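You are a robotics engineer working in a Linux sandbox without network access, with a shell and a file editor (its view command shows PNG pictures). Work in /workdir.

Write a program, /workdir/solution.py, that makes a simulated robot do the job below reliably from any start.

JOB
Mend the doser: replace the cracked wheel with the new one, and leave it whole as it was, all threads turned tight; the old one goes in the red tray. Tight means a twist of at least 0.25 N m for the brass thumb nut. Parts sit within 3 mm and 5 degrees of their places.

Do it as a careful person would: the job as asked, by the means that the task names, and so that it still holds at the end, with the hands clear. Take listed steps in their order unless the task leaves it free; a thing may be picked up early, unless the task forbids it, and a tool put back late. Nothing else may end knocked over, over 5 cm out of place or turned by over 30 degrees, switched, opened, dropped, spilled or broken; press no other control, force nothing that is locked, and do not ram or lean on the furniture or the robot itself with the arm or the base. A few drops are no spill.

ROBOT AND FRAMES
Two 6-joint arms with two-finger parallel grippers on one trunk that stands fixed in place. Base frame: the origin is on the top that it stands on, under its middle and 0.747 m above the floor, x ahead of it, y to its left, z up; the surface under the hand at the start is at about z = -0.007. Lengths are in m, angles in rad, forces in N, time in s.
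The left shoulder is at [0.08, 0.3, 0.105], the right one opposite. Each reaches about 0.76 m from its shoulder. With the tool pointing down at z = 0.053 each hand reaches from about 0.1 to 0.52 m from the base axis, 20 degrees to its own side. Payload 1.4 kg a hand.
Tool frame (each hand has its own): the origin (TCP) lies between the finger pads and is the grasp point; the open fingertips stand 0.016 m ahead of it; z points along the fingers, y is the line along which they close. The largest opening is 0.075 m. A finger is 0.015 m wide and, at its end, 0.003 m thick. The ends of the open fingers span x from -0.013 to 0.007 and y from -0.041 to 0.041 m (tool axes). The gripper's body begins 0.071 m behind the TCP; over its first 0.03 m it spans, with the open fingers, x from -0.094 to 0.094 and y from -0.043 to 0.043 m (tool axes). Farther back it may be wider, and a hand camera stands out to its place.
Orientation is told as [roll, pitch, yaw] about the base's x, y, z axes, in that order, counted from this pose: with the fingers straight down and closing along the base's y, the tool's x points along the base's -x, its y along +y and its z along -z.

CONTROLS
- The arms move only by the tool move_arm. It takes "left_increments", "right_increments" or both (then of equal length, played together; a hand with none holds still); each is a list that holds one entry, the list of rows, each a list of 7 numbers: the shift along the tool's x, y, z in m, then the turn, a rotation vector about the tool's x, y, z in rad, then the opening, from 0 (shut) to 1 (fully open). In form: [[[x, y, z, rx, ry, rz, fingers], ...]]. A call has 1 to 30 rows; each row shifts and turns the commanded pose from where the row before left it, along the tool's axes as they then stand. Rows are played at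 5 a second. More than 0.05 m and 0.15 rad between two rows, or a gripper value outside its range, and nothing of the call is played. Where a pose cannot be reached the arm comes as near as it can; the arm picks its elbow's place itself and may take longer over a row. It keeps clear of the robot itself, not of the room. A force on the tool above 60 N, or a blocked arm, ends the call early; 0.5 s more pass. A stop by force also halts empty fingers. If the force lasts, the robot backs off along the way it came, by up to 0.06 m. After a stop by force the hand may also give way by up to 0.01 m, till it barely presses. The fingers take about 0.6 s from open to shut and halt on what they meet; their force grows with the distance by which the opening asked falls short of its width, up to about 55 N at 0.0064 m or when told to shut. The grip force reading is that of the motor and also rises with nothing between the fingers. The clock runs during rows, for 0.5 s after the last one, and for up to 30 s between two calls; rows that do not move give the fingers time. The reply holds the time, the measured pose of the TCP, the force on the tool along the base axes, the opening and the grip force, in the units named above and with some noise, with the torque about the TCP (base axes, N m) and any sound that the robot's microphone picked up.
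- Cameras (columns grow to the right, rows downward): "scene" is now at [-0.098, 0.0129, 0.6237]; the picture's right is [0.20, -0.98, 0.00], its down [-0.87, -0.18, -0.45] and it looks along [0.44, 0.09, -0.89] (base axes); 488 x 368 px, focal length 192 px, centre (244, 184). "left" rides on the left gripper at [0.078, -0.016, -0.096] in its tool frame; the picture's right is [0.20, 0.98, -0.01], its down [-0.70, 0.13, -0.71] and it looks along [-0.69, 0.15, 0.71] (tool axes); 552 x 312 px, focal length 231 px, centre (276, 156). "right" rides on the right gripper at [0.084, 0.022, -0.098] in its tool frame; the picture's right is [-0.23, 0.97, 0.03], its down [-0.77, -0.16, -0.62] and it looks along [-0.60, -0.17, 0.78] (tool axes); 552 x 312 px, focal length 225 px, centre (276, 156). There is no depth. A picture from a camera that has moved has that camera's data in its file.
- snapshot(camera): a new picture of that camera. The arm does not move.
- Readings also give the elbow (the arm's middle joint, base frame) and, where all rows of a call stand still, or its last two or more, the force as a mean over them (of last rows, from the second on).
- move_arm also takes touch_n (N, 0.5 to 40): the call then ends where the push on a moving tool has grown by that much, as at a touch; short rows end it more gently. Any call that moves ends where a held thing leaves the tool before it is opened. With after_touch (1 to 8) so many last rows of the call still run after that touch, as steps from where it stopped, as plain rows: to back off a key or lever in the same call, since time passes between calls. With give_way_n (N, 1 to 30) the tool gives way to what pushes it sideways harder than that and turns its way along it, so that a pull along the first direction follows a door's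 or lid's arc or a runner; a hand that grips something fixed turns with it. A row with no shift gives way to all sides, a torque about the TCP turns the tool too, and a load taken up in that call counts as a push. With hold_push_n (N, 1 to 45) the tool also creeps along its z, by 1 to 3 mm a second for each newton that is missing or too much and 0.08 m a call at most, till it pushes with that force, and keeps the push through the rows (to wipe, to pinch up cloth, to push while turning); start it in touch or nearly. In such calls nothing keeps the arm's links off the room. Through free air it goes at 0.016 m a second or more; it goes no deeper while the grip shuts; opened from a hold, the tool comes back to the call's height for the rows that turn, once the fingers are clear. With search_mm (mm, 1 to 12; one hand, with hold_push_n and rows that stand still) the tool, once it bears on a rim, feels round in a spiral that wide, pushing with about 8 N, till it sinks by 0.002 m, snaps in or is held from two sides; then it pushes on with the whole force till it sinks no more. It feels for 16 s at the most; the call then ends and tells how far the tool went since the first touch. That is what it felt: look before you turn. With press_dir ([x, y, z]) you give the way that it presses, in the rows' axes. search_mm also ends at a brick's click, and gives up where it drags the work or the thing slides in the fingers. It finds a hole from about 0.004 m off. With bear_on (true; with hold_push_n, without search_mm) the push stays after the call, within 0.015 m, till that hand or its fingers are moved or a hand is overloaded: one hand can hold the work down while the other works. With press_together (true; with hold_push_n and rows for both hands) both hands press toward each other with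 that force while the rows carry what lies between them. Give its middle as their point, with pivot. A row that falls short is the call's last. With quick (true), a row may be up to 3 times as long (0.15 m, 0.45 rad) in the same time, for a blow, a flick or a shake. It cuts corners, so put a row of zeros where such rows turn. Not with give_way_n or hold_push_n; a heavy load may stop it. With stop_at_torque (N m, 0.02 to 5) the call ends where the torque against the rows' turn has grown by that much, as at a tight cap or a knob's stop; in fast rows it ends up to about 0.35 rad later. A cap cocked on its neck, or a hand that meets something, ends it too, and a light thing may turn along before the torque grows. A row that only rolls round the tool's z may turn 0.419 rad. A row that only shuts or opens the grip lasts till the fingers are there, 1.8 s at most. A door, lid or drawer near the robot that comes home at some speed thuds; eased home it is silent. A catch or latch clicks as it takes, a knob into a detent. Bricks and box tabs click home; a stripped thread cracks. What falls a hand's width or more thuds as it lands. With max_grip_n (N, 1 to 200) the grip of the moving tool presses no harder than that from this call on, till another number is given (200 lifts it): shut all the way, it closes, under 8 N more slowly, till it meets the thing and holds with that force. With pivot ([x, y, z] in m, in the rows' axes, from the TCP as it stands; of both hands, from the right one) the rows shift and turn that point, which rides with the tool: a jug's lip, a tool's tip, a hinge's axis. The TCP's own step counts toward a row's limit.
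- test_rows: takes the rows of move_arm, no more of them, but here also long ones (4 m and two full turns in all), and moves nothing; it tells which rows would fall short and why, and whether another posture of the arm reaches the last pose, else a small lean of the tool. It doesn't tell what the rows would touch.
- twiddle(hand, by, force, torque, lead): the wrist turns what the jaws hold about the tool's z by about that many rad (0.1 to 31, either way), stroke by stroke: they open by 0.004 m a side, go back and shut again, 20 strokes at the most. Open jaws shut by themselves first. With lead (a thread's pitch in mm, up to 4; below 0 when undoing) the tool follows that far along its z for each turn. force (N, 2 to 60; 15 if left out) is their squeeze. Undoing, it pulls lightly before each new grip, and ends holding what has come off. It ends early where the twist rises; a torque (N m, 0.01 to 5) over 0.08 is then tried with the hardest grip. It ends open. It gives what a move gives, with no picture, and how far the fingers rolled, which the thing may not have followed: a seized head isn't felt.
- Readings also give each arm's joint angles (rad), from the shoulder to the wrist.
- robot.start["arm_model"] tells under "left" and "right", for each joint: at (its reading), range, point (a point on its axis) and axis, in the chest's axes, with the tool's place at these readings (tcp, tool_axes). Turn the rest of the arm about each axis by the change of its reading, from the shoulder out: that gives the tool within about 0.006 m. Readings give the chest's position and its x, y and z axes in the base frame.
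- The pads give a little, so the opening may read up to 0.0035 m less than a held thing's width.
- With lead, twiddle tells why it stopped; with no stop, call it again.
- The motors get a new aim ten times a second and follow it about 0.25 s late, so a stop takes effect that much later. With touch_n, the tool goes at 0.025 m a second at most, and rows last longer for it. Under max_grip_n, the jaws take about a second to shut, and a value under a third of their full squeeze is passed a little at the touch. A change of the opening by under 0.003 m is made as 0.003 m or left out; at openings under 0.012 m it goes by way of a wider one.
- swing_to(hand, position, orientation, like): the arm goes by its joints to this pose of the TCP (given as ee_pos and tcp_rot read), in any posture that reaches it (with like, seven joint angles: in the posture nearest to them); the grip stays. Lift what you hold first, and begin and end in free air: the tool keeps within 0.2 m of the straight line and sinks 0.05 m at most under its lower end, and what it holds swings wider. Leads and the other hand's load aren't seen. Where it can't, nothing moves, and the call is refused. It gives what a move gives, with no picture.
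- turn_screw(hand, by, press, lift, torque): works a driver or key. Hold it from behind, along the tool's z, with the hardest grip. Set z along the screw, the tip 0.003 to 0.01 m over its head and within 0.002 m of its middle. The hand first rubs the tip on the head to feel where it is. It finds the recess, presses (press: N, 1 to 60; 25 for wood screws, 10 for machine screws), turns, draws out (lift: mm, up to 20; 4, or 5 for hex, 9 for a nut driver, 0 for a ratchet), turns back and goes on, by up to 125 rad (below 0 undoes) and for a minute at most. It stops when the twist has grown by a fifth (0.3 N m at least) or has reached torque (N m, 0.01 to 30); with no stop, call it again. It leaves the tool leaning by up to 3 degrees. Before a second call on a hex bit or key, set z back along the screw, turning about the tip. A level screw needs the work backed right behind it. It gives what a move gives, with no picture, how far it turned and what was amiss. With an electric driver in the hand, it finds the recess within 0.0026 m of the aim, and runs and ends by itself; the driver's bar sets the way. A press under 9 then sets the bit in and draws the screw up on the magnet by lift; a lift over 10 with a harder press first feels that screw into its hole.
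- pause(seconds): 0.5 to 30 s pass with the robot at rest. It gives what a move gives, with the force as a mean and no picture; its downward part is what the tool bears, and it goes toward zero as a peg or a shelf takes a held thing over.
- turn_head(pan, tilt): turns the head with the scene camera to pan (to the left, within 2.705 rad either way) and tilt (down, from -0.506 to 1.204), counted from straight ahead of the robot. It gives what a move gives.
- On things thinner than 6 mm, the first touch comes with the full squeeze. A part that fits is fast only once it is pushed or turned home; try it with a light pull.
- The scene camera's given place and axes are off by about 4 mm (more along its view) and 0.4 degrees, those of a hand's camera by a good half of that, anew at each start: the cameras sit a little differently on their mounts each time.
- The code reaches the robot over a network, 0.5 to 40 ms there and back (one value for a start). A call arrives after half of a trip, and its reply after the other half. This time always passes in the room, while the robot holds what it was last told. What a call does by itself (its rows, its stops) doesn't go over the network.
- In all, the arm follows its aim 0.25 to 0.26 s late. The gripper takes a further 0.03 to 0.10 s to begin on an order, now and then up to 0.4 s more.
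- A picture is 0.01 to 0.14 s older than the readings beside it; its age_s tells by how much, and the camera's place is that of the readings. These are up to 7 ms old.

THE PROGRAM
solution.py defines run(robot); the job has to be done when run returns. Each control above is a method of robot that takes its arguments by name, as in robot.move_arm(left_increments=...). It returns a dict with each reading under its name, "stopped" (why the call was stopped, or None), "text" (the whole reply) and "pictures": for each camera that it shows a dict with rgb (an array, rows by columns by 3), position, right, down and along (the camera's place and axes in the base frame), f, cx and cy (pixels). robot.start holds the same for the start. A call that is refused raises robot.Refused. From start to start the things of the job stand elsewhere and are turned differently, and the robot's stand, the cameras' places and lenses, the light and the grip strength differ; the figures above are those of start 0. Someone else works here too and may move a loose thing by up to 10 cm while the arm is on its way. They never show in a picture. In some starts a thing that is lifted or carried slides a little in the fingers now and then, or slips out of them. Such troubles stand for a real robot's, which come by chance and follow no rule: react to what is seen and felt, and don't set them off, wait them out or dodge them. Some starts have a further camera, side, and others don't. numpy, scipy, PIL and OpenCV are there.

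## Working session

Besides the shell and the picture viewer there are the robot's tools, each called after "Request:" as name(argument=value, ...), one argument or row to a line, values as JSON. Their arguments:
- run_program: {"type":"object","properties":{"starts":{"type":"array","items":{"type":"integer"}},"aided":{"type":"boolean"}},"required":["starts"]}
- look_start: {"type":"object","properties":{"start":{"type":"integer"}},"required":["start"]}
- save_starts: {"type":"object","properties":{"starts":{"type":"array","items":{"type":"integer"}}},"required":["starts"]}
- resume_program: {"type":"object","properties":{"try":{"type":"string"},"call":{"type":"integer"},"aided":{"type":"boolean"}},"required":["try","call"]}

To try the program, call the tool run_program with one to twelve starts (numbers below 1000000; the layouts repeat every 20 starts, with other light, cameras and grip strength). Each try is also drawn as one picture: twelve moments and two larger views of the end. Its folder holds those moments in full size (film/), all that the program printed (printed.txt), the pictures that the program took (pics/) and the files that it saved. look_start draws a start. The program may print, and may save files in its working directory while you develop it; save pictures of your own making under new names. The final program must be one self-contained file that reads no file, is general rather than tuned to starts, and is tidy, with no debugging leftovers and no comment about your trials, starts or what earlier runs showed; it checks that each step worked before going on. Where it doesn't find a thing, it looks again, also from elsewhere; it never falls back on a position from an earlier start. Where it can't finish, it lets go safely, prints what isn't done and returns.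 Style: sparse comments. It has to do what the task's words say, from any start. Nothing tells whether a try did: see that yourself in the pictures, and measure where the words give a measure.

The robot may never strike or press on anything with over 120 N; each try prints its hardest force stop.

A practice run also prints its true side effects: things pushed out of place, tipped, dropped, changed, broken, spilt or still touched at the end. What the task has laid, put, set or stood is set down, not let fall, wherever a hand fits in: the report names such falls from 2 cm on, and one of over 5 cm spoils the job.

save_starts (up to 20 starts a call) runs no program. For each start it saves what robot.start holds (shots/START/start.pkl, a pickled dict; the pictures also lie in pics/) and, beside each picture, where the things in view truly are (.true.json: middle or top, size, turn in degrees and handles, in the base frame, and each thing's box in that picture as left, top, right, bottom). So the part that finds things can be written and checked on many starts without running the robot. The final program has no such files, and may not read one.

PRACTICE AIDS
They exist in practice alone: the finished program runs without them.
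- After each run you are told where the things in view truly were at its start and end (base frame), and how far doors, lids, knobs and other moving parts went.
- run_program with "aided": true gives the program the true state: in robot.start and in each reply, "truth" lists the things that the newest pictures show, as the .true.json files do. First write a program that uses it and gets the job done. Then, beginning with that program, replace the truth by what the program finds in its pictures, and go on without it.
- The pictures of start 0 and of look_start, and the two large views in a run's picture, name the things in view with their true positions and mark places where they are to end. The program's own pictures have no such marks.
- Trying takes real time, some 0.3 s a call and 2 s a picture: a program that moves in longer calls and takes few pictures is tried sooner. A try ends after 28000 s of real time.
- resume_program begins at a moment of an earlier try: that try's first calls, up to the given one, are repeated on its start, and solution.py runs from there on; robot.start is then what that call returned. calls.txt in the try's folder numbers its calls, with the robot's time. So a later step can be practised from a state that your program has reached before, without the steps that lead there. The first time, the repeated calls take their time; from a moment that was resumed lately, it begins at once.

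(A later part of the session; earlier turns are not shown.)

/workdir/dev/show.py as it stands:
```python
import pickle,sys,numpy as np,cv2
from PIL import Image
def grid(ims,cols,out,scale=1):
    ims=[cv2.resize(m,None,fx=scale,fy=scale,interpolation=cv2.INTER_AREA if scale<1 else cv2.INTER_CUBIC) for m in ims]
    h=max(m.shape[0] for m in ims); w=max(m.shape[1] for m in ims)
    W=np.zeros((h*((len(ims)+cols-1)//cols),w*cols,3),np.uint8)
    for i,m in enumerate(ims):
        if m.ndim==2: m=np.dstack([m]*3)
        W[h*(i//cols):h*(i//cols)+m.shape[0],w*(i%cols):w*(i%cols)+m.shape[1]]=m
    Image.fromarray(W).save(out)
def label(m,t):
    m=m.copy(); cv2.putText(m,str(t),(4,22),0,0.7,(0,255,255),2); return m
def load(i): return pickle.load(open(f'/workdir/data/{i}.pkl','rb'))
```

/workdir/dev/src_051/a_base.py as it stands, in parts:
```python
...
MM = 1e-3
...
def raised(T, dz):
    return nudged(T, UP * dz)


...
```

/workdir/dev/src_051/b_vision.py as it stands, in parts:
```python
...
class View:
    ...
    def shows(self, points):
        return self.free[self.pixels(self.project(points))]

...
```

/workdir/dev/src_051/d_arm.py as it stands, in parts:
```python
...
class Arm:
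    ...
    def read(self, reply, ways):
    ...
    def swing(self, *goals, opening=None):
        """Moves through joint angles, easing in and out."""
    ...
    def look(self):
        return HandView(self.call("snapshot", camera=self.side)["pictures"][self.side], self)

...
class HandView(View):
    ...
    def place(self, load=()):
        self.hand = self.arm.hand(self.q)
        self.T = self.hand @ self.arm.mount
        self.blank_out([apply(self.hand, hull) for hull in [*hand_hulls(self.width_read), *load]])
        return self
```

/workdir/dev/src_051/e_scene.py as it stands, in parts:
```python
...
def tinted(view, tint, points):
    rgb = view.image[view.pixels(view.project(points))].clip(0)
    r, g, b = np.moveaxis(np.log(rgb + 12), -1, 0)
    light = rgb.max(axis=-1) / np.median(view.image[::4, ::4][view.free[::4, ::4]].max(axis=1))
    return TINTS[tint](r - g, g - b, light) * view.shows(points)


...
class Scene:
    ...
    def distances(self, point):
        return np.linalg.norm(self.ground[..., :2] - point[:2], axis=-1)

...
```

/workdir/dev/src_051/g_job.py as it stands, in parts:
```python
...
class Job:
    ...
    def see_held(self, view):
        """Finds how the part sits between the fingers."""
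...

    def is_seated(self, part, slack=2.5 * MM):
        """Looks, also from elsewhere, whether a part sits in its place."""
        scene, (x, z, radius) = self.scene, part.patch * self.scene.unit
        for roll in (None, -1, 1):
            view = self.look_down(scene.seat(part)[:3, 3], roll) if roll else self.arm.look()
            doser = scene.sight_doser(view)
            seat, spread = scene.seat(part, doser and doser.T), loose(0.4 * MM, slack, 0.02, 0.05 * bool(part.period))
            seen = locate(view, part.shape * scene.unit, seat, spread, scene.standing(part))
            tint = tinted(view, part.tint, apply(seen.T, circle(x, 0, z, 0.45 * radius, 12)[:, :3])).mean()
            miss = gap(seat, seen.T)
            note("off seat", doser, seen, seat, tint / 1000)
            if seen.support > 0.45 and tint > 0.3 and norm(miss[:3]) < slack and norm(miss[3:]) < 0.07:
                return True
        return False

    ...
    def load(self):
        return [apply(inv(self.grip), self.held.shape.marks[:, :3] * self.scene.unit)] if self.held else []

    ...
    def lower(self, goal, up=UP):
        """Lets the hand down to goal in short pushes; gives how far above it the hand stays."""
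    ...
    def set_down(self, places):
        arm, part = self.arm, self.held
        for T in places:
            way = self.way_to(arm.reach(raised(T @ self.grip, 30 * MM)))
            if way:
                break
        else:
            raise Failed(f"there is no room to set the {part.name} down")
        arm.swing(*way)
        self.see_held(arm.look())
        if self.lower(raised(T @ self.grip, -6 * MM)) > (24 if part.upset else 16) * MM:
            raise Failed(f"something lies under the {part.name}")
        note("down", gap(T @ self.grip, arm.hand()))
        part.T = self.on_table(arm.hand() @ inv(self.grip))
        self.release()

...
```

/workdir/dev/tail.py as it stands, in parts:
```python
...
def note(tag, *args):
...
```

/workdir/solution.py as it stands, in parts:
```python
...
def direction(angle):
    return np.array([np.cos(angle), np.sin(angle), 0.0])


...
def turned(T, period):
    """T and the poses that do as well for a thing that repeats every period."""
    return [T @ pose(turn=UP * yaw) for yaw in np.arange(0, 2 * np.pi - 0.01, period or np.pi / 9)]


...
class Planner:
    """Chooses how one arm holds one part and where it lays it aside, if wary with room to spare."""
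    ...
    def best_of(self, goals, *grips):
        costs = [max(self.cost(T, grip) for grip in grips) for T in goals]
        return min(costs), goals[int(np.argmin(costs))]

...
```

Request:
run_program(
  starts=[352,353,354,355,356,357,358,359,360,361,362,363],
)

```text
start 352: the program ran to its end; ended at 740 s after 549 calls; force stops 0; side effects: none; picture: runs/051_start352/film.png
truly, at the start (base frame, m): doser cover middle [0.38, 0.162, 0.089], turned -141.0 degrees; brass thumb nut middle [0.438, 0.211, 0.075], turned -141.0 degrees; black doser knob middle [0.379, 0.163, 0.096], turned -141.0 degrees; cracked wheel middle [0.379, 0.163, 0.067], turned -141.0 degrees; red tray top [0.564, 0.38, -0.001], turned -146.0 degrees; red tray middle [0.564, 0.38, 0.007], turned -146.0 degrees; leaflet middle [0.647, -0.019, 0.119], turned -138.0 degrees
truly, at the end (base frame, m): new wheel middle [0.379, 0.162, 0.067], turned 39.0 degrees; doser cover middle [0.379, 0.162, 0.089], turned -140.0 degrees; brass thumb nut middle [0.438, 0.211, 0.075], turned -94.0 degrees; brass thumb nut middle [0.32, 0.114, 0.075], turned 132.0 degrees; black doser knob middle [0.379, 0.163, 0.096], turned -140.0 degrees; red tray middle [0.564, 0.38, 0.007], turned -146.0 degrees
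The doser is mended.

start 353: the program ran to its end; ended at 839 s after 604 calls; force stops 0; side effects: none; picture: runs/051_start353/film.png
truly, at the start (base frame, m): doser cover middle [0.321, 0.164, 0.089], turned -138.0 degrees; brass thumb nut middle [0.377, 0.215, 0.075], turned -138.0 degrees; red tray top [0.519, 0.382, -0.001], turned -147.0 degrees; red tray middle [0.519, 0.382, 0.008], turned -147.0 degrees; leaflet middle [0.597, -0.019, 0.128], turned -124.0 degrees
truly, at the end (base frame, m): new wheel middle [0.321, 0.165, 0.066], turned -79.0 degrees; doser cover middle [0.321, 0.164, 0.089], turned -138.0 degrees; brass thumb nut middle [0.377, 0.215, 0.075], turned 24.0 degrees; brass thumb nut middle [0.264, 0.114, 0.075], turned 94.0 degrees; black doser knob middle [0.32, 0.164, 0.095], turned -134.0 degrees; red tray top [0.519, 0.382, -0.001], turned -147.0 degrees; red tray middle [0.519, 0.382, 0.008], turned -147.0 degrees
The doser is mended.

start 354: the program ran to its end; ended at 760 s after 541 calls; force stops 0; side effects: none; picture: runs/051_start354/film.png
truly, at the start (base frame, m): doser cover middle [0.3, 0.135, 0.097], turned -137.0 degrees; brass thumb nut middle [0.358, 0.189, 0.082], turned -137.0 degrees; cracked wheel middle [0.3, 0.135, 0.073], turned -137.0 degrees; red tray top [0.469, 0.368, 0.003], turned -135.0 degrees; red tray middle [0.469, 0.368, 0.011], turned -135.0 degrees; leaflet middle [0.563, -0.063, 0.122], turned -141.0 degrees
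truly, at the end (base frame, m): new wheel middle [0.3, 0.135, 0.073], turned 43.0 degrees; doser cover middle [0.3, 0.134, 0.097], turned -137.0 degrees; brass thumb nut middle [0.358, 0.189, 0.082], turned -92.0 degrees; brass thumb nut middle [0.242, 0.081, 0.082], turned -124.0 degrees; black doser knob middle [0.3, 0.135, 0.104], turned -136.0 degrees; cracked wheel middle [0.469, 0.367, 0.02], turned -85.0 degrees; red tray top [0.469, 0.368, 0.003], turned -135.0 degrees; red tray middle [0.469, 0.368, 0.011], turned -135.0 degrees; leaflet middle [0.563, -0.063, 0.122], turned -141.0 degrees
The doser is mended.

start 355: the program ran to its end; ended at 808 s after 580 calls; force stops 0; side effects: none; picture: runs/051_start355/film.png
truly, at the start (base frame, m): new wheel middle [0.175, -0.033, 0.013], turned -115.0 degrees; doser cover middle [0.306, 0.103, 0.089], turned -137.0 degrees; black doser knob middle [0.306, 0.104, 0.095], turned -137.0 degrees; cracked wheel middle [0.306, 0.104, 0.067], turned -137.0 degrees; red tray top [0.48, 0.292, 0.001], turned -147.0 degrees; red tray middle [0.48, 0.292, 0.009], turned -147.0 degrees; leaflet middle [0.559, -0.068, 0.132], turned -130.0 degrees
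truly, at the end (base frame, m): new wheel middle [0.305, 0.104, 0.067], turned -77.0 degrees; doser cover middle [0.306, 0.103, 0.089], turned -137.0 degrees; brass thumb nut middle [0.36, 0.155, 0.075], turned 115.0 degrees; brass thumb nut middle [0.251, 0.053, 0.075], turned 147.0 degrees; black doser knob middle [0.306, 0.104, 0.095], turned -137.0 degrees; cracked wheel middle [0.479, 0.293, 0.017], turned -117.0 degrees; red tray top [0.48, 0.292, 0.001], turned -147.0 degrees; red tray middle [0.48, 0.292, 0.009], turned -147.0 degrees; leaflet middle [0.559, -0.068, 0.132], turned -130.0 degrees
The doser is mended.

start 356: the program ran to its end; ended at 749 s after 517 calls; force stops 0; side effects: none; picture: runs/051_start356/film.png
truly, at the start (base frame, m): new wheel middle [0.193, 0.055, 0.013], turned 22.0 degrees; doser cover middle [0.343, 0.206, 0.09], turned -128.0 degrees; brass thumb nut middle [0.39, 0.265, 0.076], turned -128.0 degrees; brass thumb nut middle [0.296, 0.146, 0.076], turned -128.0 degrees; black doser knob middle [0.343, 0.206, 0.097], turned -128.0 degrees; cracked wheel middle [0.343, 0.206, 0.068], turned -128.0 degrees; red tray top [0.492, 0.425, 0.001], turned -129.0 degrees; red tray middle [0.492, 0.425, 0.009], turned -129.0 degrees; leaflet middle [0.539, 0.03, 0.126], turned -149.0 degrees
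truly, at the end (base frame, m): new wheel middle [0.343, 0.206, 0.068], turned 52.0 degrees; doser cover middle [0.343, 0.206, 0.09], turned -128.0 degrees; brass thumb nut middle [0.39, 0.265, 0.076], turned 110.0 degrees; brass thumb nut middle [0.296, 0.146, 0.076], turned 133.0 degrees; black doser knob middle [0.343, 0.206, 0.097], turned -129.0 degrees; cracked wheel middle [0.496, 0.425, 0.017], turned -138.0 degrees; red tray top [0.492, 0.425, 0.001], turned -129.0 degrees; red tray middle [0.492, 0.425, 0.009], turned -129.0 degrees
The doser is mended.

start 357: the program ran to its end; ended at 730 s after 517 calls; force stops 0; side effects: none; picture: runs/051_start357/film.png
truly, at the start (base frame, m): new wheel middle [0.395, -0.307, 0.009], turned -93.0 degrees; leaflet middle [0.573, -0.066, 0.121], turned -76.0 degrees
truly, at the end (base frame, m): new wheel middle [0.281, -0.098, 0.066], turned -85.0 degrees; doser cover middle [0.282, -0.097, 0.089], turned -85.0 degrees; brass thumb nut middle [0.274, -0.02, 0.074], turned 117.0 degrees; black doser knob middle [0.281, -0.098, 0.095], turned -84.0 degrees; cracked wheel middle [0.251, 0.19, 0.013], turned -69.0 degrees; red tray top [0.248, 0.187, -0.003], turned -80.0 degrees; red tray middle [0.248, 0.187, 0.005], turned -80.0 degrees
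The doser is mended.

start 358: the program ran to its end; ended at 929 s after 584 calls; force stops 0; side effects: none; picture: runs/051_start358/film.png
truly, at the start (base frame, m): new wheel middle [0.306, -0.392, 0.007], turned 127.0 degrees; doser cover middle [0.292, -0.09, 0.087], turned -83.0 degrees; brass thumb nut middle [0.282, -0.012, 0.072], turned -83.0 degrees; brass thumb nut middle [0.301, -0.167, 0.072], turned -83.0 degrees; black doser knob middle [0.292, -0.09, 0.093], turned -83.0 degrees; cracked wheel middle [0.292, -0.09, 0.063], turned -83.0 degrees; red tray top [0.22, 0.18, -0.006], turned -76.0 degrees; red tray middle [0.22, 0.18, 0.003], turned -76.0 degrees; leaflet middle [0.574, -0.125, 0.125], turned -83.0 degrees
truly, at the end (base frame, m): new wheel middle [0.292, -0.089, 0.063], turned -103.0 degrees; doser cover middle [0.292, -0.09, 0.087], turned -83.0 degrees; brass thumb nut middle [0.282, -0.012, 0.072], turned 39.0 degrees; brass thumb nut middle [0.301, -0.167, 0.072], turned -13.0 degrees; black doser knob middle [0.292, -0.09, 0.093], turned -83.0 degrees; cracked wheel middle [0.221, 0.181, 0.011], turned -126.0 degrees; red tray top [0.22, 0.18, -0.006], turned -76.0 degrees; red tray middle [0.22, 0.18, 0.003], turned -76.0 degrees
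Trouble: the right arm was stopped: stopped in row 4 (right hand): the held thing left the tool; the commanded pose is now the measured one.
Trouble: the cover has swung round in the fingers.
The doser is mended.

start 359: the program ran to its end; ended at 768 s after 539 calls; force stops 0; side effects: none; picture: runs/051_start359/film.png
truly, at the start (base frame, m): new wheel middle [0.339, -0.438, 0.007], turned -7.0 degrees; doser cover middle [0.341, -0.097, 0.087], turned -84.0 degrees; red tray middle [0.298, 0.19, 0.003], turned -67.0 degrees; leaflet middle [0.612, -0.082, 0.119], turned -66.0 degrees
truly, at the end (base frame, m): cracked wheel middle [0.301, 0.195, 0.011], turned 63.0 degrees; red tray top [0.298, 0.19, -0.006], turned -67.0 degrees; red tray middle [0.298, 0.19, 0.003], turned -67.0 degrees
Trouble: something lies under the right thumb nut.
The doser is mended.

start 360: the program ran to its end; ended at 765 s after 537 calls; force stops 0; side effects: none; picture: runs/051_start360/film.png
truly, at the start (base frame, m): new wheel middle [0.154, -0.008, 0.009], turned 24.0 degrees; doser cover middle [0.304, 0.076, 0.088], turned -134.0 degrees; brass thumb nut middle [0.357, 0.131, 0.074], turned -134.0 degrees; cracked wheel middle [0.304, 0.076, 0.065], turned -134.0 degrees; red tray top [0.477, 0.322, -0.003], turned -132.0 degrees; red tray middle [0.477, 0.322, 0.006], turned -132.0 degrees; leaflet middle [0.599, -0.124, 0.13], turned -137.0 degrees
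truly, at the end (base frame, m): new wheel middle [0.304, 0.076, 0.065], turned 46.0 degrees; doser cover middle [0.304, 0.077, 0.088], turned -134.0 degrees; brass thumb nut middle [0.357, 0.131, 0.074], turned 174.0 degrees; brass thumb nut middle [0.25, 0.021, 0.074], turned 140.0 degrees; black doser knob middle [0.304, 0.076, 0.094], turned -134.0 degrees; cracked wheel middle [0.481, 0.322, 0.013], turned -42.0 degrees; red tray top [0.477, 0.322, -0.003], turned -132.0 degrees; red tray middle [0.477, 0.322, 0.006], turned -132.0 degrees; leaflet middle [0.599, -0.124, 0.13], turned -137.0 degrees
The doser is mended.

start 361: the program ran to its end; ended at 803 s after 571 calls; force stops 0; side effects: none; picture: runs/051_start361/film.png
truly, at the start (base frame, m): new wheel middle [0.37, -0.314, 0.01], turned 57.0 degrees; doser cover middle [0.313, -0.056, 0.086], turned -84.0 degrees; black doser knob middle [0.313, -0.056, 0.092], turned -84.0 degrees; cracked wheel middle [0.313, -0.056, 0.064], turned -84.0 degrees; red tray top [0.255, 0.205, -0.002], turned -92.0 degrees; red tray middle [0.255, 0.205, 0.007], turned -92.0 degrees; leaflet middle [0.609, 0.066, 0.134], turned -69.0 degrees
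truly, at the end (base frame, m): new wheel middle [0.313, -0.056, 0.064], turned 37.0 degrees; doser cover middle [0.313, -0.056, 0.086], turned -84.0 degrees; brass thumb nut middle [0.304, 0.018, 0.072], turned -74.0 degrees; black doser knob middle [0.313, -0.056, 0.092], turned -84.0 degrees; cracked wheel middle [0.253, 0.209, 0.014], turned -62.0 degrees; red tray top [0.255, 0.205, -0.002], turned -92.0 degrees; red tray middle [0.255, 0.205, 0.007], turned -92.0 degrees
The doser is mended.

start 362: the program ran to its end; ended at 782 s after 544 calls; force stops 0; side effects: none; picture: runs/051_start362/film.png
truly, at the start (base frame, m): doser cover middle [0.348, 0.234, 0.091], turned -129.0 degrees; brass thumb nut middle [0.396, 0.293, 0.076], turned -129.0 degrees; black doser knob middle [0.347, 0.234, 0.097], turned -129.0 degrees; cracked wheel middle [0.347, 0.234, 0.068], turned -129.0 degrees; red tray top [0.482, 0.469, 0.0], turned -133.0 degrees; red tray middle [0.482, 0.469, 0.008], turned -133.0 degrees; leaflet middle [0.651, 0.121, 0.135], turned -146.0 degrees
truly, at the end (base frame, m): new wheel middle [0.348, 0.234, 0.068], turned 170.0 degrees; doser cover middle [0.349, 0.234, 0.091], turned -129.0 degrees; brass thumb nut middle [0.396, 0.293, 0.076], turned -174.0 degrees; brass thumb nut middle [0.299, 0.175, 0.076], turned -150.0 degrees; black doser knob middle [0.347, 0.234, 0.097], turned -128.0 degrees; cracked wheel middle [0.485, 0.47, 0.016], turned -142.0 degrees; red tray top [0.482, 0.469, 0.0], turned -133.0 degrees; red tray middle [0.482, 0.469, 0.008], turned -133.0 degrees
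The doser is mended.

start 363: the program ran to its end; ended at 881 s after 585 calls; force stops 0; side effects: none; picture: runs/051_start363/film.png
truly, at the start (base frame, m): doser cover middle [0.199, 0.229, 0.087], turned -97.0 degrees; red tray top [0.232, 0.502, -0.005], turned -96.0 degrees; leaflet middle [0.481, 0.301, 0.131], turned -111.0 degrees; red tray middle [0.232, 0.502, 0.003], turned -96.0 degrees
truly, at the end (base frame, m): new wheel middle [0.198, 0.228, 0.064], turned -157.0 degrees; doser cover middle [0.198, 0.229, 0.087], turned -97.0 degrees; brass thumb nut middle [0.207, 0.306, 0.073], turned 152.0 degrees; brass thumb nut middle [0.189, 0.151, 0.073], turned -89.0 degrees; black doser knob middle [0.198, 0.229, 0.094], turned -96.0 degrees; cracked wheel middle [0.235, 0.503, 0.012], turned -46.0 degrees; red tray top [0.232, 0.502, -0.005], turned -96.0 degrees; red tray middle [0.232, 0.502, 0.003], turned -96.0 degrees; leaflet middle [0.481, 0.301, 0.131], turned -111.0 degrees; sealed noodle cup middle [0.471, -0.622, 0.301], turned -95.0 degrees; sealed noodle cup middle [0.451, -0.788, 0.301], turned -95.0 degrees
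The doser is mended.
```

View /workdir/runs/051_start359/film.png

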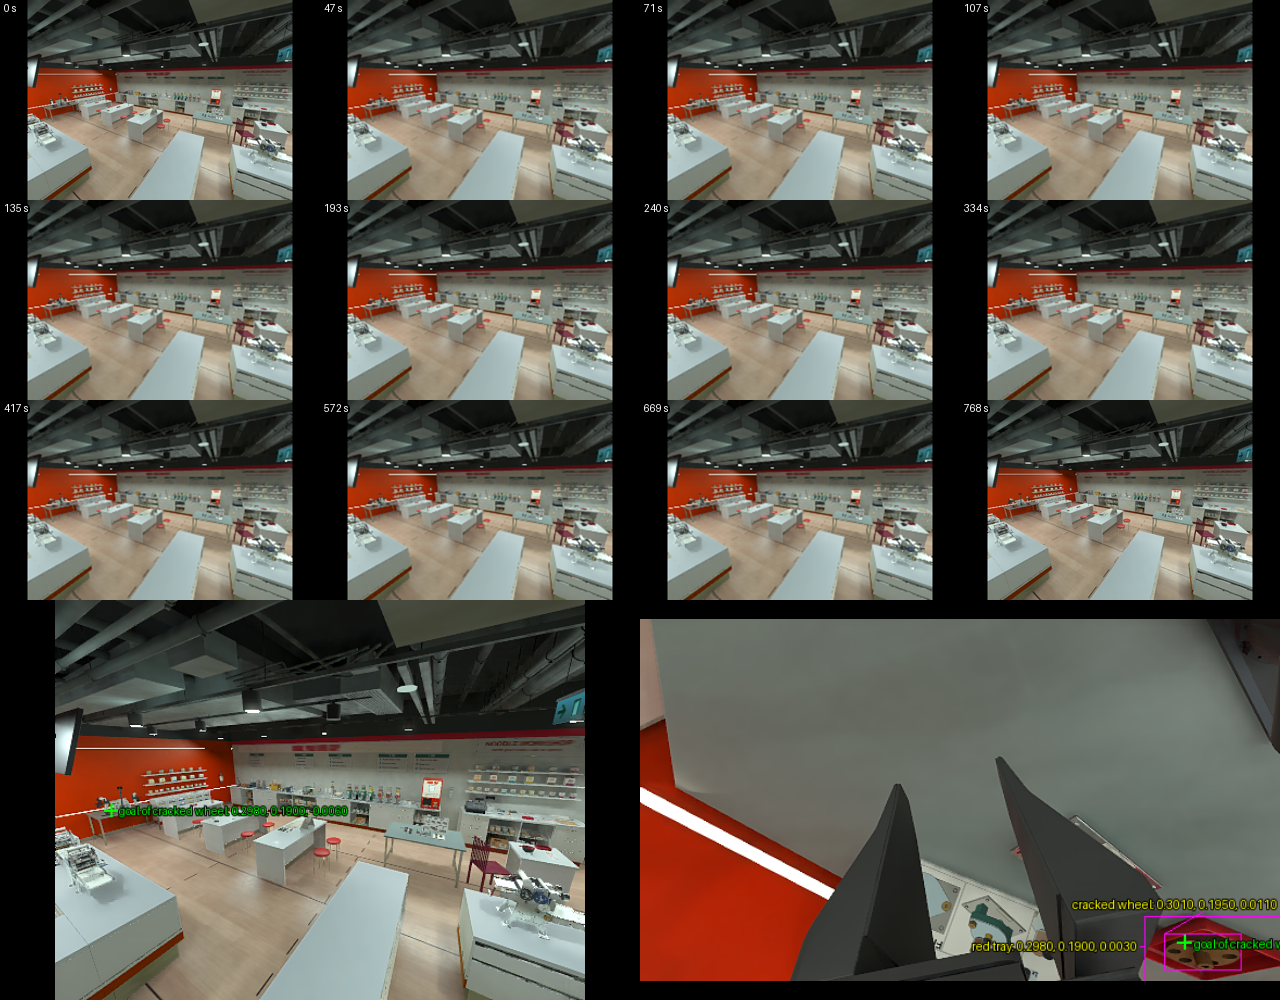

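```bash
cd /workdir/dev && python tb.py 051; ls ../runs/051_start359 ../runs/051_start359/film; cat tb.py | head -30
```

```text
../runs/051_start359:
calls.txt
film
film.png
pics
printed.txt
solution.py

../runs/051_start359/film:
00_0s.png
01_47s.png
02_71s.png
03_107s.png
04_135s.png
05_193s.png
06_240s.png
07_334s.png
08_417s.png
09_572s.png
10_669s.png
11_768s.png
# compact tracebacks: run
import sys,re
last=None
for l in open('/workdir/runs/%s/log.txt'%sys.argv[1]):
    if 'TROUBLE' in l:
        m=re.split(r'(?:Failed|Refused): ',l)[-1].strip()
        if m=='injected': continue
        m=re.sub(r'the (left|right) arm was stopped: (stopped in row \d+ \(\w+ hand\): )?|the (left|right) thumb ','',m)[:45]
        t='>'.join([f for f in re.findall(r', in (\w+)',l)[1:] if f not in('drop','fetch','take','line','follow','play','call')])+' '+m
        print(' '+l.split()[0][1:] if t==last else '\n   '+t+' @'+l.split()[0][1:],end=''); last=t
    elif '=== step' in l: print(' ['+l.split()[0][1:],l.split()[-1]+']',end=''); last=None
print()Traceback (most recent call last):
  File "/workdir/dev/tb.py", line 4, in <module>
    for l in open('/workdir/runs/%s/log.txt'%sys.argv[1]):
             ~~~~^^^^^^^^^^^^^^^^^^^^^^^^^^^^^^^^^^^^^^^^
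FileNotFoundError: [Errno 2] No such file or directory: '/workdir/runs/051/log.txt'
```

```bash
cd /workdir/dev && cat > last.py <<'E'
import sys,glob,cv2,numpy as np
ims=[]
for d in sorted(glob.glob('/workdir/runs/%s_start*'%sys.argv[1])):
    p=sorted(glob.glob(d+'/pics/*.png'))
    p=[x for x in p if 'scene' not in x and 'side' not in x]
    im=cv2.imread(p[-1]); im=cv2.resize(im,(480,272))
    cv2.putText(im,d.split('start')[-1]+' '+p[-1].split('/')[-1],(5,20),0,0.6,(0,255,255),2)
    ims.append(im)
while len(ims)%3: ims.append(ims[0]*0)
cv2.imwrite('/workdir/dev/last_%s.png'%sys.argv[1],np.vstack([np.hstack(ims[i:i+3]) for i in range(0,len(ims),3)]))
E
python last.py 051; ls ../runs/051_start359/pics | tail -5; ls ../runs/051_start359/pics | wc -l; tail -8 ../runs/051_start359/calls.txt | cut -c1-250
```

```text
566_right.png
571_right.json
571_right.png
589_right.json
589_right.png
140
532 758.8 s move_arm
533 759.5 s move_arm
534 760.4 s move_arm
535 761.4 s move_arm
536 763.1 s move_arm
537 764.4 s move_arm
538 764.4 s snapshot
539 768.1 s move_arm
```

View /workdir/dev/last_051.png

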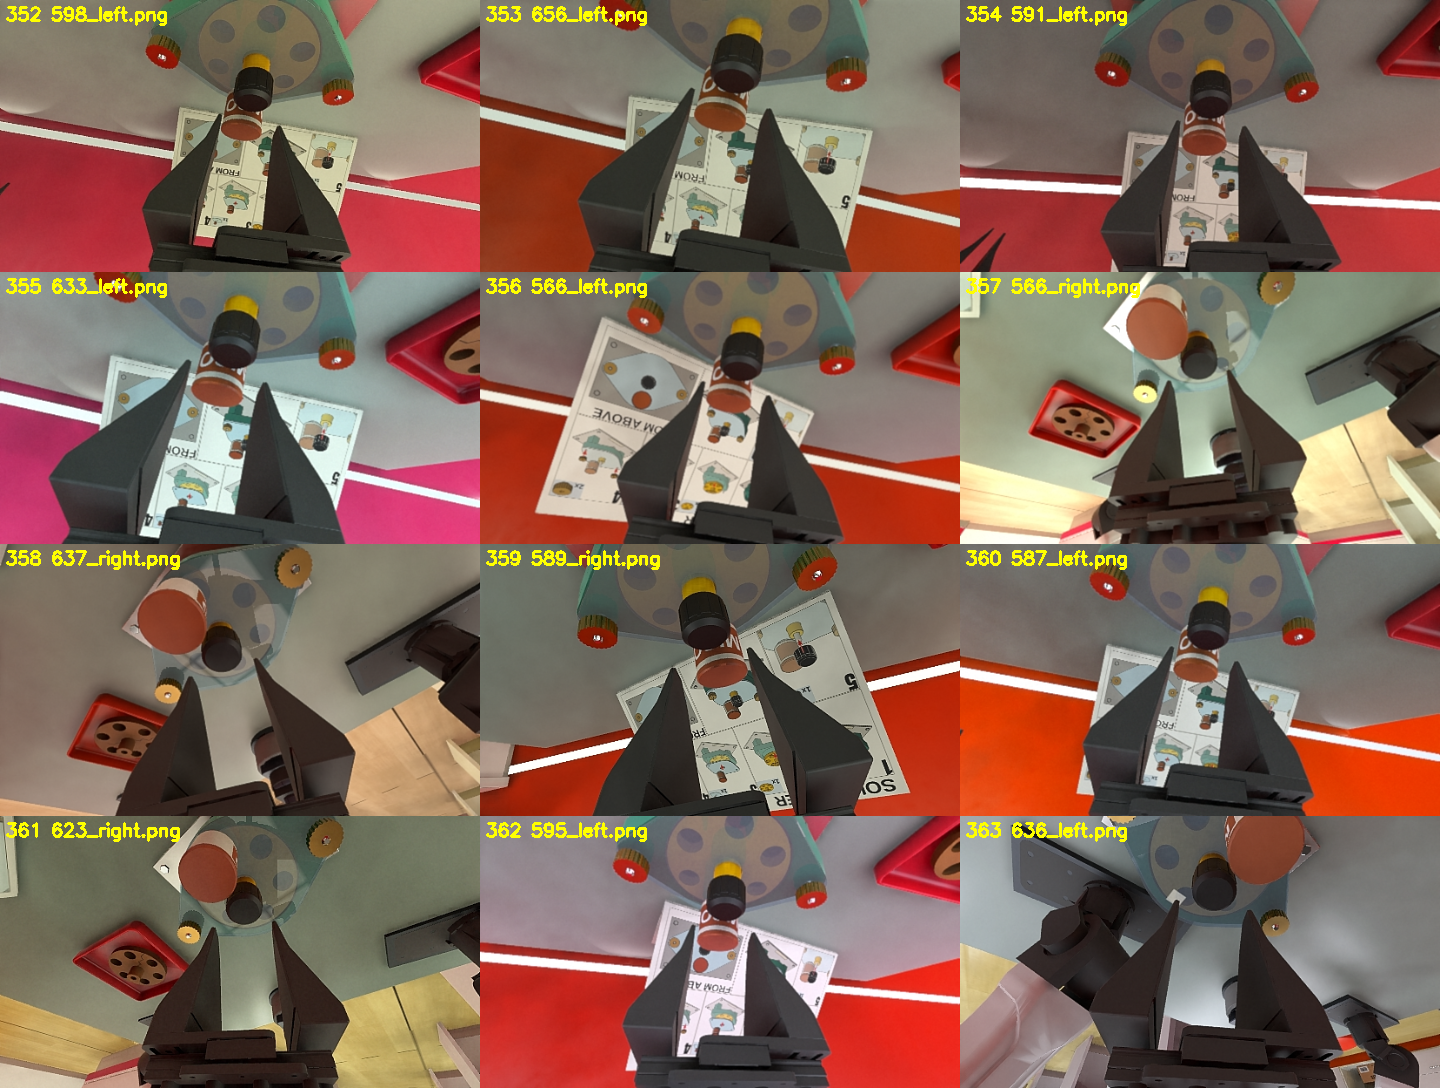

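```bash
cd /workdir/dev && cat ../runs/051_start359/printed.txt | tail -5 | cut -c1-300; python - <<'E'
import glob,cv2,numpy as np
def sheet(d,lo,hi):
    p=sorted(glob.glob('/workdir/runs/051_start%d/pics/*.png'%d))
    p=[x for x in p if 'scene' not in x and 'side' not in x]
    out=[]
    for x in p[lo:hi]:
        im=cv2.resize(cv2.imread(x),(360,204)); cv2.putText(im,'%d '%d+x.split('/')[-1],(5,16),0,0.5,(0,255,255),2); out.append(im)
    return out
ims=sheet(359,18,26)+sheet(352,30,36)+sheet(353,30,36)
cv2.imwrite('/workdir/dev/chk_051.png',np.vstack([np.hstack(ims[i:i+4]) for i in range(0,len(ims),4)]))
E
```

```text
Trouble: something lies under the right thumb nut.
The doser is mended.
```

View /workdir/dev/chk_051.png

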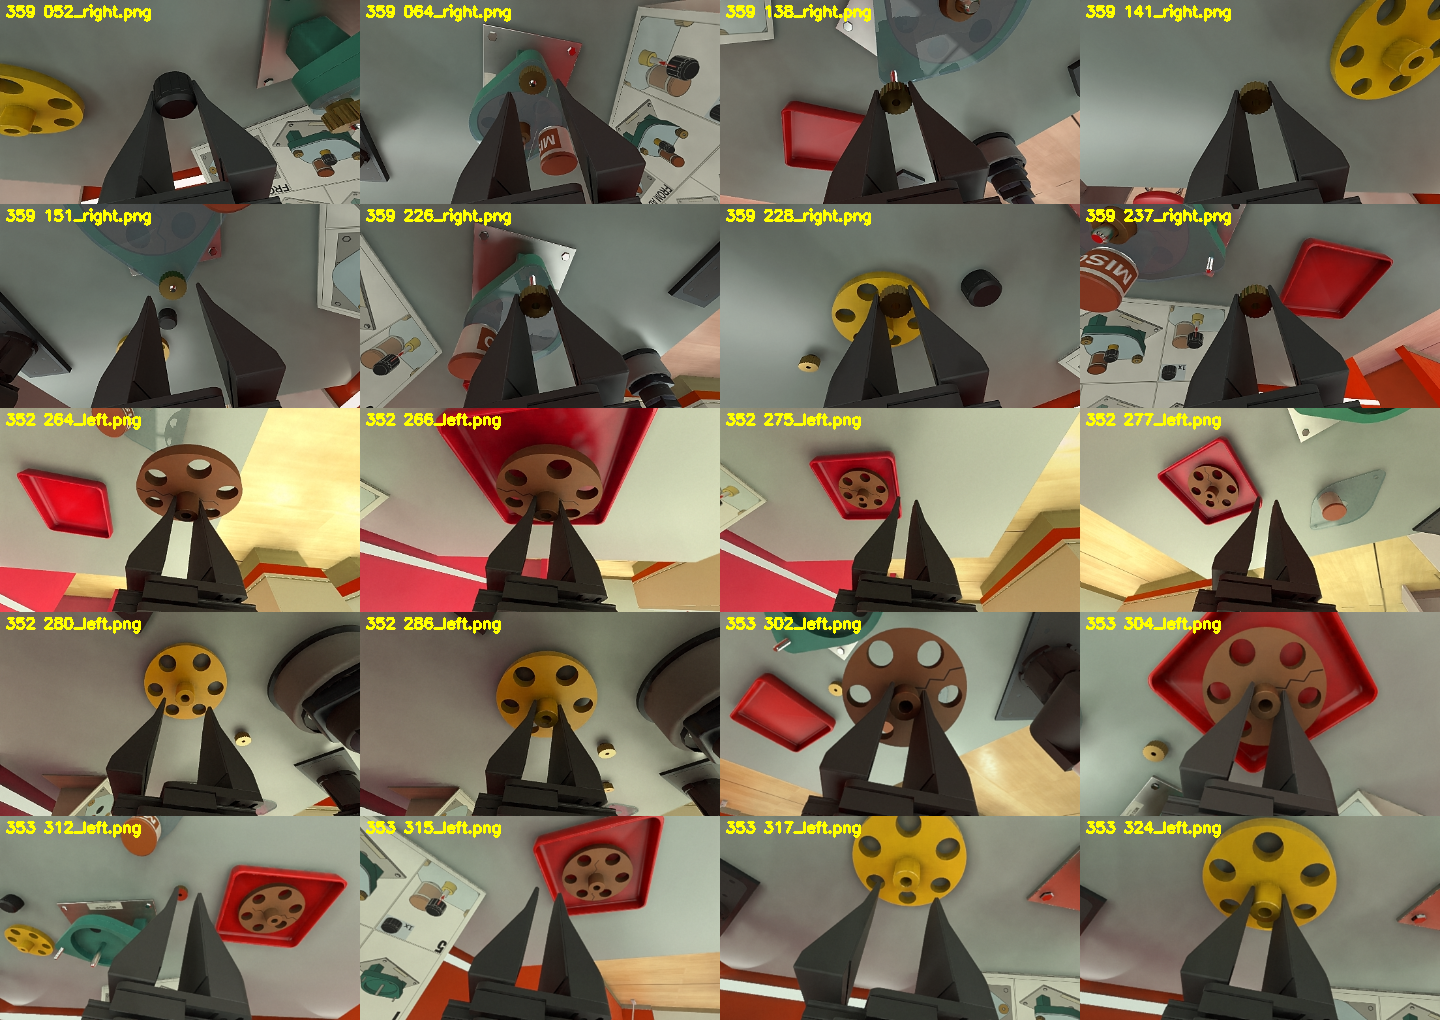

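```bash
cd /workdir && python - <<'E'
p='src/g_job.py'
s=open(p).read()
old='''        arm.swing(*way)
        self.see_held(arm.look())
        if self.lower(raised(T @ self.grip, -6 * MM)) > (24 if part.upset else 16) * MM:
'''
new='''        arm.swing(*way)
        view = arm.look()
        self.see_held(view)
        if self.sees_wheel_at(T, view) or self.lower(raised(T @ self.grip, -6 * MM)) > (24 if part.upset else 16) * MM:
'''
assert old in s
s=s.replace(old,new)
old='''    def is_seated(self, part, slack=2.5 * MM):
'''
new='''    def sees_wheel_at(self, T, view):
        """Whether the new wheel, which is too flat to be felt, has been moved to where the held part is to go."""
        scene, part = self.scene, self.held
        if part is scene.new or part.upset:
            return False
        below = scene.ground[scene.distances(T[:3, 3]) < part.radius * scene.unit + 10 * MM]
        share = tinted(view.place(self.load()), scene.new.tint, below).mean()
        note("wheel below", share / 1000, view.shows(below).mean() / 1000)
        return share > 0.1

    def is_seated(self, part, slack=2.5 * MM):
'''
s=s.replace(old,new)
open(p,'w').write(s)
E
./build.sh; awk 'length>120' src/g_job.py | cut -c1-60
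```

```text
        note("spot " + thing.name, *["%.2f/%d/%.1f/t%.0f" % 
        note("examine " + part.name, *["%.2f/0/0/t%.0f" % (s
```

Request:
run_program(
  starts=[359,341,352,357],
  aided=true,
)

```text
start 359: the program ran to its end; ended at 773 s after 549 calls; force stops 0; side effects: none; picture: runs/052_start359/film.png
truly, at the start (base frame, m): new wheel middle [0.339, -0.438, 0.007], turned -7.0 degrees; doser cover middle [0.341, -0.097, 0.087], turned -84.0 degrees; red tray middle [0.298, 0.19, 0.003], turned -67.0 degrees; leaflet middle [0.612, -0.082, 0.119], turned -66.0 degrees
truly, at the end (base frame, m): cracked wheel middle [0.302, 0.196, 0.011], turned 161.0 degrees; red tray top [0.298, 0.19, -0.006], turned -67.0 degrees; red tray middle [0.298, 0.19, 0.003], turned -67.0 degrees
Trouble: the cracked wheel has slipped out of the fingers.
The doser is mended.
calls 549 pics 71 clock 773.1 real 1036

start 341: the program ran to its end; ended at 928 s after 684 calls; force stops 0; side effects: none; picture: runs/052_start341/film.png
truly, at the start (base frame, m): new wheel middle [0.37, -0.314, 0.01], turned 57.0 degrees; leaflet middle [0.609, 0.066, 0.134], turned -69.0 degrees
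truly, at the end (base frame, m): new wheel middle [0.312, -0.056, 0.064], turned 37.0 degrees; doser cover middle [0.314, -0.056, 0.086], turned -83.0 degrees; brass thumb nut middle [0.304, 0.018, 0.072], turned 147.0 degrees; black doser knob middle [0.313, -0.056, 0.092], turned -81.0 degrees; cracked wheel middle [0.254, 0.206, 0.014], turned -64.0 degrees; red tray top [0.255, 0.205, -0.002], turned -92.0 degrees; red tray middle [0.255, 0.205, 0.007], turned -92.0 degrees
Trouble: the right arm was stopped: stopped in row 7 (right hand): the held thing left the tool; the commanded pose is now the measured one.
The doser is mended.
calls 684 pics 75 clock 928.1 real 1293

start 352: the program ran to its end; ended at 704 s after 516 calls; force stops 0; side effects: none; picture: runs/052_start352/film.png
truly, at the start (base frame, m): doser cover middle [0.38, 0.162, 0.089], turned -141.0 degrees; brass thumb nut middle [0.438, 0.211, 0.075], turned -141.0 degrees; black doser knob middle [0.379, 0.163, 0.096], turned -141.0 degrees; cracked wheel middle [0.379, 0.163, 0.067], turned -141.0 degrees; red tray top [0.564, 0.38, -0.001], turned -146.0 degrees; red tray middle [0.564, 0.38, 0.007], turned -146.0 degrees; leaflet middle [0.647, -0.019, 0.119], turned -138.0 degrees
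truly, at the end (base frame, m): new wheel middle [0.379, 0.162, 0.067], turned -80.0 degrees; doser cover middle [0.38, 0.162, 0.089], turned -140.0 degrees; brass thumb nut middle [0.438, 0.211, 0.075], turned -95.0 degrees; brass thumb nut middle [0.32, 0.114, 0.075], turned 129.0 degrees; black doser knob middle [0.379, 0.163, 0.096], turned -139.0 degrees; cracked wheel middle [0.565, 0.381, 0.015], turned -76.0 degrees; red tray middle [0.564, 0.38, 0.007], turned -146.0 degrees
The doser is mended.
calls 516 pics 61 clock 704.5 real 965

start 357: the program ran to its end; ended at 711 s after 497 calls; force stops 0; side effects: none; picture: runs/052_start357/film.png
truly, at the start (base frame, m): new wheel middle [0.395, -0.307, 0.009], turned -93.0 degrees; leaflet middle [0.573, -0.066, 0.121], turned -76.0 degrees
truly, at the end (base frame, m): new wheel middle [0.281, -0.098, 0.066], turned -85.0 degrees; doser cover middle [0.282, -0.098, 0.089], turned -85.0 degrees; brass thumb nut middle [0.274, -0.02, 0.074], turned 119.0 degrees; black doser knob middle [0.281, -0.098, 0.095], turned -84.0 degrees; cracked wheel middle [0.251, 0.19, 0.013], turned -49.0 degrees; red tray top [0.248, 0.187, -0.003], turned -80.0 degrees; red tray middle [0.248, 0.187, 0.005], turned -80.0 degrees
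The doser is mended.
calls 497 pics 59 clock 710.9 real 983
```

```bash
cd /workdir && grep -h "wheel below" runs/052_*/log.txt | cut -c1-80; cat dev/common.py | head -30; cat runs/051_start359/pics/228_right.json | head -c 600; cd dev; python tb.py 052_start359; python tb.py 052_start341
```

```text
  [41 61s] wheel below 0.0 0.6
  [140 200s] wheel below 0.0 0.7
  [232 330s] wheel below 0.0 0.8
  [251 358s] wheel below 0.0 0.0
  [273 393s] wheel below 0.0 0.2
  [42 65s] wheel below 0.0 1.0
  [120 175s] wheel below 0.0 0.8
  [194 279s] wheel below 0.0 0.7
  [218 310s] wheel below 0.0 0.1
  [240 342s] wheel below 0.0 0.2
  [42 62s] wheel below 0.0 0.6
  [112 168s] wheel below 0.0 0.8
  [187 275s] wheel below 0.0 0.8
  [210 309s] wheel below 0.0 0.0
  [231 346s] wheel below 0.0 0.2
  [43 64s] wheel below 0.0 0.9
  [115 172s] wheel below 0.0 0.8
  [187 275s] wheel below 0.0 0.7
  [207 304s] wheel below 0.0 0.0
  [260 388s] wheel below 0.0 0.1
import sys,pickle,time
sys.path.insert(0,'/workdir/dev')
from show import *
import glob
for f in sorted(glob.glob(__import__('os').environ.get('SRC','/workdir/src')+'/*.py')): exec(compile(open(f).read(),f,'exec'))
np.set_printoptions(precision=2,suppress=True,linewidth=200)
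def toolT(r,side): return pose(r[side+'_ee_pos'],Rotation.from_euler('xyz',r[side+'_tcp_rot']).as_rotvec())@np.diag([-1.,1,-1,1])
def camT(p): return pose(p['position'],Rotation.from_matrix(np.array([p['right'],p['down'],p['along']]).T).as_rotvec())
def mkview(pic,tool,mount,w):
    v=View(pic,tool@mount); v.blank_out([apply(tool,h) for h in hand_hulls(w)]); v.tool=tool; return v
def draw(v,items,S=2,im=None):
    if im is None:
        im=cv2.resize(v.rgb,None,fx=S,fy=S,interpolation=cv2.INTER_CUBIC)
        cn=cv2.findContours(cv2.resize(v.free.astype(np.uint8),None,fx=S,fy=S),cv2.RETR_LIST,cv2.CHAIN_APPROX_NONE)[0]; cv2.drawContours(im,cn,-1,(90,90,255),1)
    for P,col in items:
        for u in v.project(P):
            x,y=((u+0.5)*S).round().astype(int)
            if 1<=x<im.shape[1]-1 and 1<=y<im.shape[0]-1: im[y-1:y+1,x-1:x+1]=col
    return im
def about(point,origin,shift,turn):
    B=np.diag([shift]*3+[turn]*3); B[:3,3:]=np.cross(np.eye(3),origin-point).T*turn; return B
def mounts(i,d):
    X=pickle.load(open('/workdir/dev/mount.pkl','rb'))
    return {s:nudged(inv(toolT(d['start'],s))@camT(d['start']['pictures'][s]),X[2*i+k,:3],X[2*i+k,3:]) for k,s in enumerate(('left','right'))}
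def truthdoser(t):
    c=t['doser cover']; s=(c['size'][0]+c['size'][1]+c['size'][2]+t['new wheel']['size'][0]+t['new wheel']['size'][1])/(0.174+0.1176+0.052+0.0987+0.1)
    z=np.mean([t['new wheel']['foot_top_z'][0],t['red tray']['foot_top_z'][0],c['foot_top_z'][0]-0.0657*s,c['foot_top_z'][1]-0.1176*s])
    return pose([*np.mean([t[k]['centre'][:2] for k in('cracked wheel','black doser knob')],0),z],UP*np.radians(c['yaw']+90)),s
def replay(i):
    d=load(i)
{"position": [0.1982, -0.2642, 0.1316], "right": [0.7918, 0.602, 0.104], "down": [0.4117, -0.6516, 0.6371], "along": [0.4513, -0.4617, -0.7637], "f": 246.1, "cx": 276.0, "cy": 156.0, "age_s": 0.131} [31 knob] [51 nut] [122 nut] [194 cover] [214 wheel]
   discard>lift_off>check_hold the cracked wheel has slipped out of the fing @225 [270 wheel] [293 cover] [318 nut] [401 nut] [498 knob]
 [31 knob] [49 nut] [148 nut] [239 cover] [258 wheel] [284 wheel] [307 cover] [338 nut]
   screw_on>slide_on>travel>swing the held thing left the tool; the commanded p @345 [505 nut] [650 knob]
```

```bash
cd /workdir && cat build.sh && cat > dev/x16.py <<'E'

_sp=Planner.spare_places
_done=set()
def _spare(self,*grips):
    out=_sp(self,*grips)
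    if self.part is not self.scene.cover and self.part.name not in _done and self.part is not self.scene.new:
        _done.add(self.part.name)
        T=out[0].copy(); T[:2,3]=self.scene.new.T[:2,3]+0.04*direction(len(_done)*2.0)[:2]
        c,T=self.best_of(turned(T,0),*grips)
        if c<np.inf: return [T]
    return out
Planner.spare_places=_spare
E
./build.sh 0 2 x16.py; tail -30 solution.py | head -5
```

```text
#!/bin/bash
# build.sh [RESUME-tuple] [LAST] [extra file]
cd /workdir; { cat src/*.py dev/tail.py; echo "RESUME=${1:-None}; LAST=${2:-None}"; [ -n "$3" ] && cat "$3"; } > solution.py; python -m py_compile solution.py
    if full: s['records'] = [(job.arms.index(r.arm), *r[1:]) for r in sc.records]
    return s
def restore(job, s):
    sc = job.scene
    for a, d in zip(job.arms, s['arms']): a.__dict__.update(d)cat: x16.py: No such file or directory
```

```bash
cd /workdir && ./build.sh None 2 dev/x16.py; tail -14 solution.py | head -4; grep -n "LAST" dev/tail.py
```

```text
        pickle.dump(states, open('states.pkl', 'wb')); pickle.dump(DEV['views'], open('views.pkl', 'wb'))
RESUME=None; LAST=2

_sp=Planner.spare_places
61:        def steps(s): return super().steps()[RESUME[1] if RESUME else 0:LAST]
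```

Request:
run_program(
  starts=[359,352,357],
  aided=true,
)

```text
start 359: the program ran to its end; ended at 198 s after 129 calls; force stops 0; side effects: none; picture: runs/053_start359/film.png
truly, at the start (base frame, m): new wheel middle [0.339, -0.438, 0.007], turned -7.0 degrees; doser cover middle [0.341, -0.097, 0.087], turned -84.0 degrees; red tray middle [0.298, 0.19, 0.003], turned -67.0 degrees; leaflet middle [0.612, -0.082, 0.119], turned -66.0 degrees
truly, at the end (base frame, m): new wheel middle [0.339, -0.438, 0.007], turned -7.0 degrees; black doser knob middle [0.3, -0.29, 0.002], turned -30.0 degrees; red tray top [0.298, 0.19, -0.006], turned -67.0 degrees; red tray middle [0.298, 0.19, 0.003], turned -67.0 degrees
Trouble: something lies under the knob.
The doser is mended.
calls 129 pics 23 clock 198.0 real 269

start 352: the program ran to its end; ended at 204 s after 137 calls; force stops 0; side effects: none; picture: runs/053_start352/film.png
truly, at the start (base frame, m): doser cover middle [0.38, 0.162, 0.089], turned -141.0 degrees; brass thumb nut middle [0.438, 0.211, 0.075], turned -141.0 degrees; black doser knob middle [0.379, 0.163, 0.096], turned -141.0 degrees; cracked wheel middle [0.379, 0.163, 0.067], turned -141.0 degrees; red tray top [0.564, 0.38, -0.001], turned -146.0 degrees; red tray middle [0.564, 0.38, 0.007], turned -146.0 degrees; leaflet middle [0.647, -0.019, 0.119], turned -138.0 degrees
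truly, at the end (base frame, m): new wheel middle [0.116, -0.113, 0.011], turned 164.0 degrees; doser cover middle [0.38, 0.162, 0.089], turned -141.0 degrees; brass thumb nut middle [0.198, 0.151, 0.003], turned 65.0 degrees; brass thumb nut middle [0.32, 0.114, 0.075], turned -141.0 degrees; black doser knob middle [0.19, 0.068, 0.007], turned 150.0 degrees; cracked wheel middle [0.379, 0.163, 0.067], turned -141.0 degrees; red tray middle [0.564, 0.38, 0.007], turned -146.0 degrees
Trouble: something lies under the knob.
The doser is mended.
calls 137 pics 23 clock 203.9 real 282

start 357: the program ran to its end; ended at 219 s after 140 calls; force stops 0; side effects: none; picture: runs/053_start357/film.png
truly, at the start (base frame, m): new wheel middle [0.395, -0.307, 0.009], turned -93.0 degrees; leaflet middle [0.573, -0.066, 0.121], turned -76.0 degrees
truly, at the end (base frame, m): new wheel middle [0.395, -0.307, 0.009], turned -93.0 degrees; doser cover middle [0.281, -0.098, 0.089], turned -85.0 degrees; brass thumb nut middle [0.27, -0.283, 0.0], turned 160.0 degrees; black doser knob middle [0.14, -0.009, 0.005], turned -171.0 degrees; cracked wheel middle [0.281, -0.098, 0.066], turned -85.0 degrees; red tray top [0.248, 0.187, -0.003], turned -80.0 degrees; red tray middle [0.248, 0.187, 0.005], turned -80.0 degrees
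Trouble: something lies under the knob.
Trouble: something lies under the left thumb nut.
The doser is mended.
calls 140 pics 27 clock 218.6 real 300
```

```bash
cd /workdir && grep -h "wheel below" runs/053_*/log.txt | cut -c1-80; python - <<'E'
p='src/g_job.py'
s=open(p).read()
old='''        share = tinted(view.place(self.load()), scene.new.tint, below).mean()
        note("wheel below", share / 1000, view.shows(below).mean() / 1000)
        return share > 0.1
'''
new='''        return tinted(view.place(self.load()), scene.new.tint, below).mean() > 0.1
'''
assert old in s
open(p,'w').write(s.replace(old,new))
E
./final.sh; awk 'length>120' solution.py; cp -r src dev/src_054
```

```text
  [43 65s] wheel below 0.7 1.0
  [129 191s] wheel below 0.0 0.8
  [42 61s] wheel below 0.6 0.6
  [122 184s] wheel below 0.7 0.8
  [43 64s] wheel below 0.6 0.9
  [120 184s] wheel below 0.0 0.7
1810 solution.py
```

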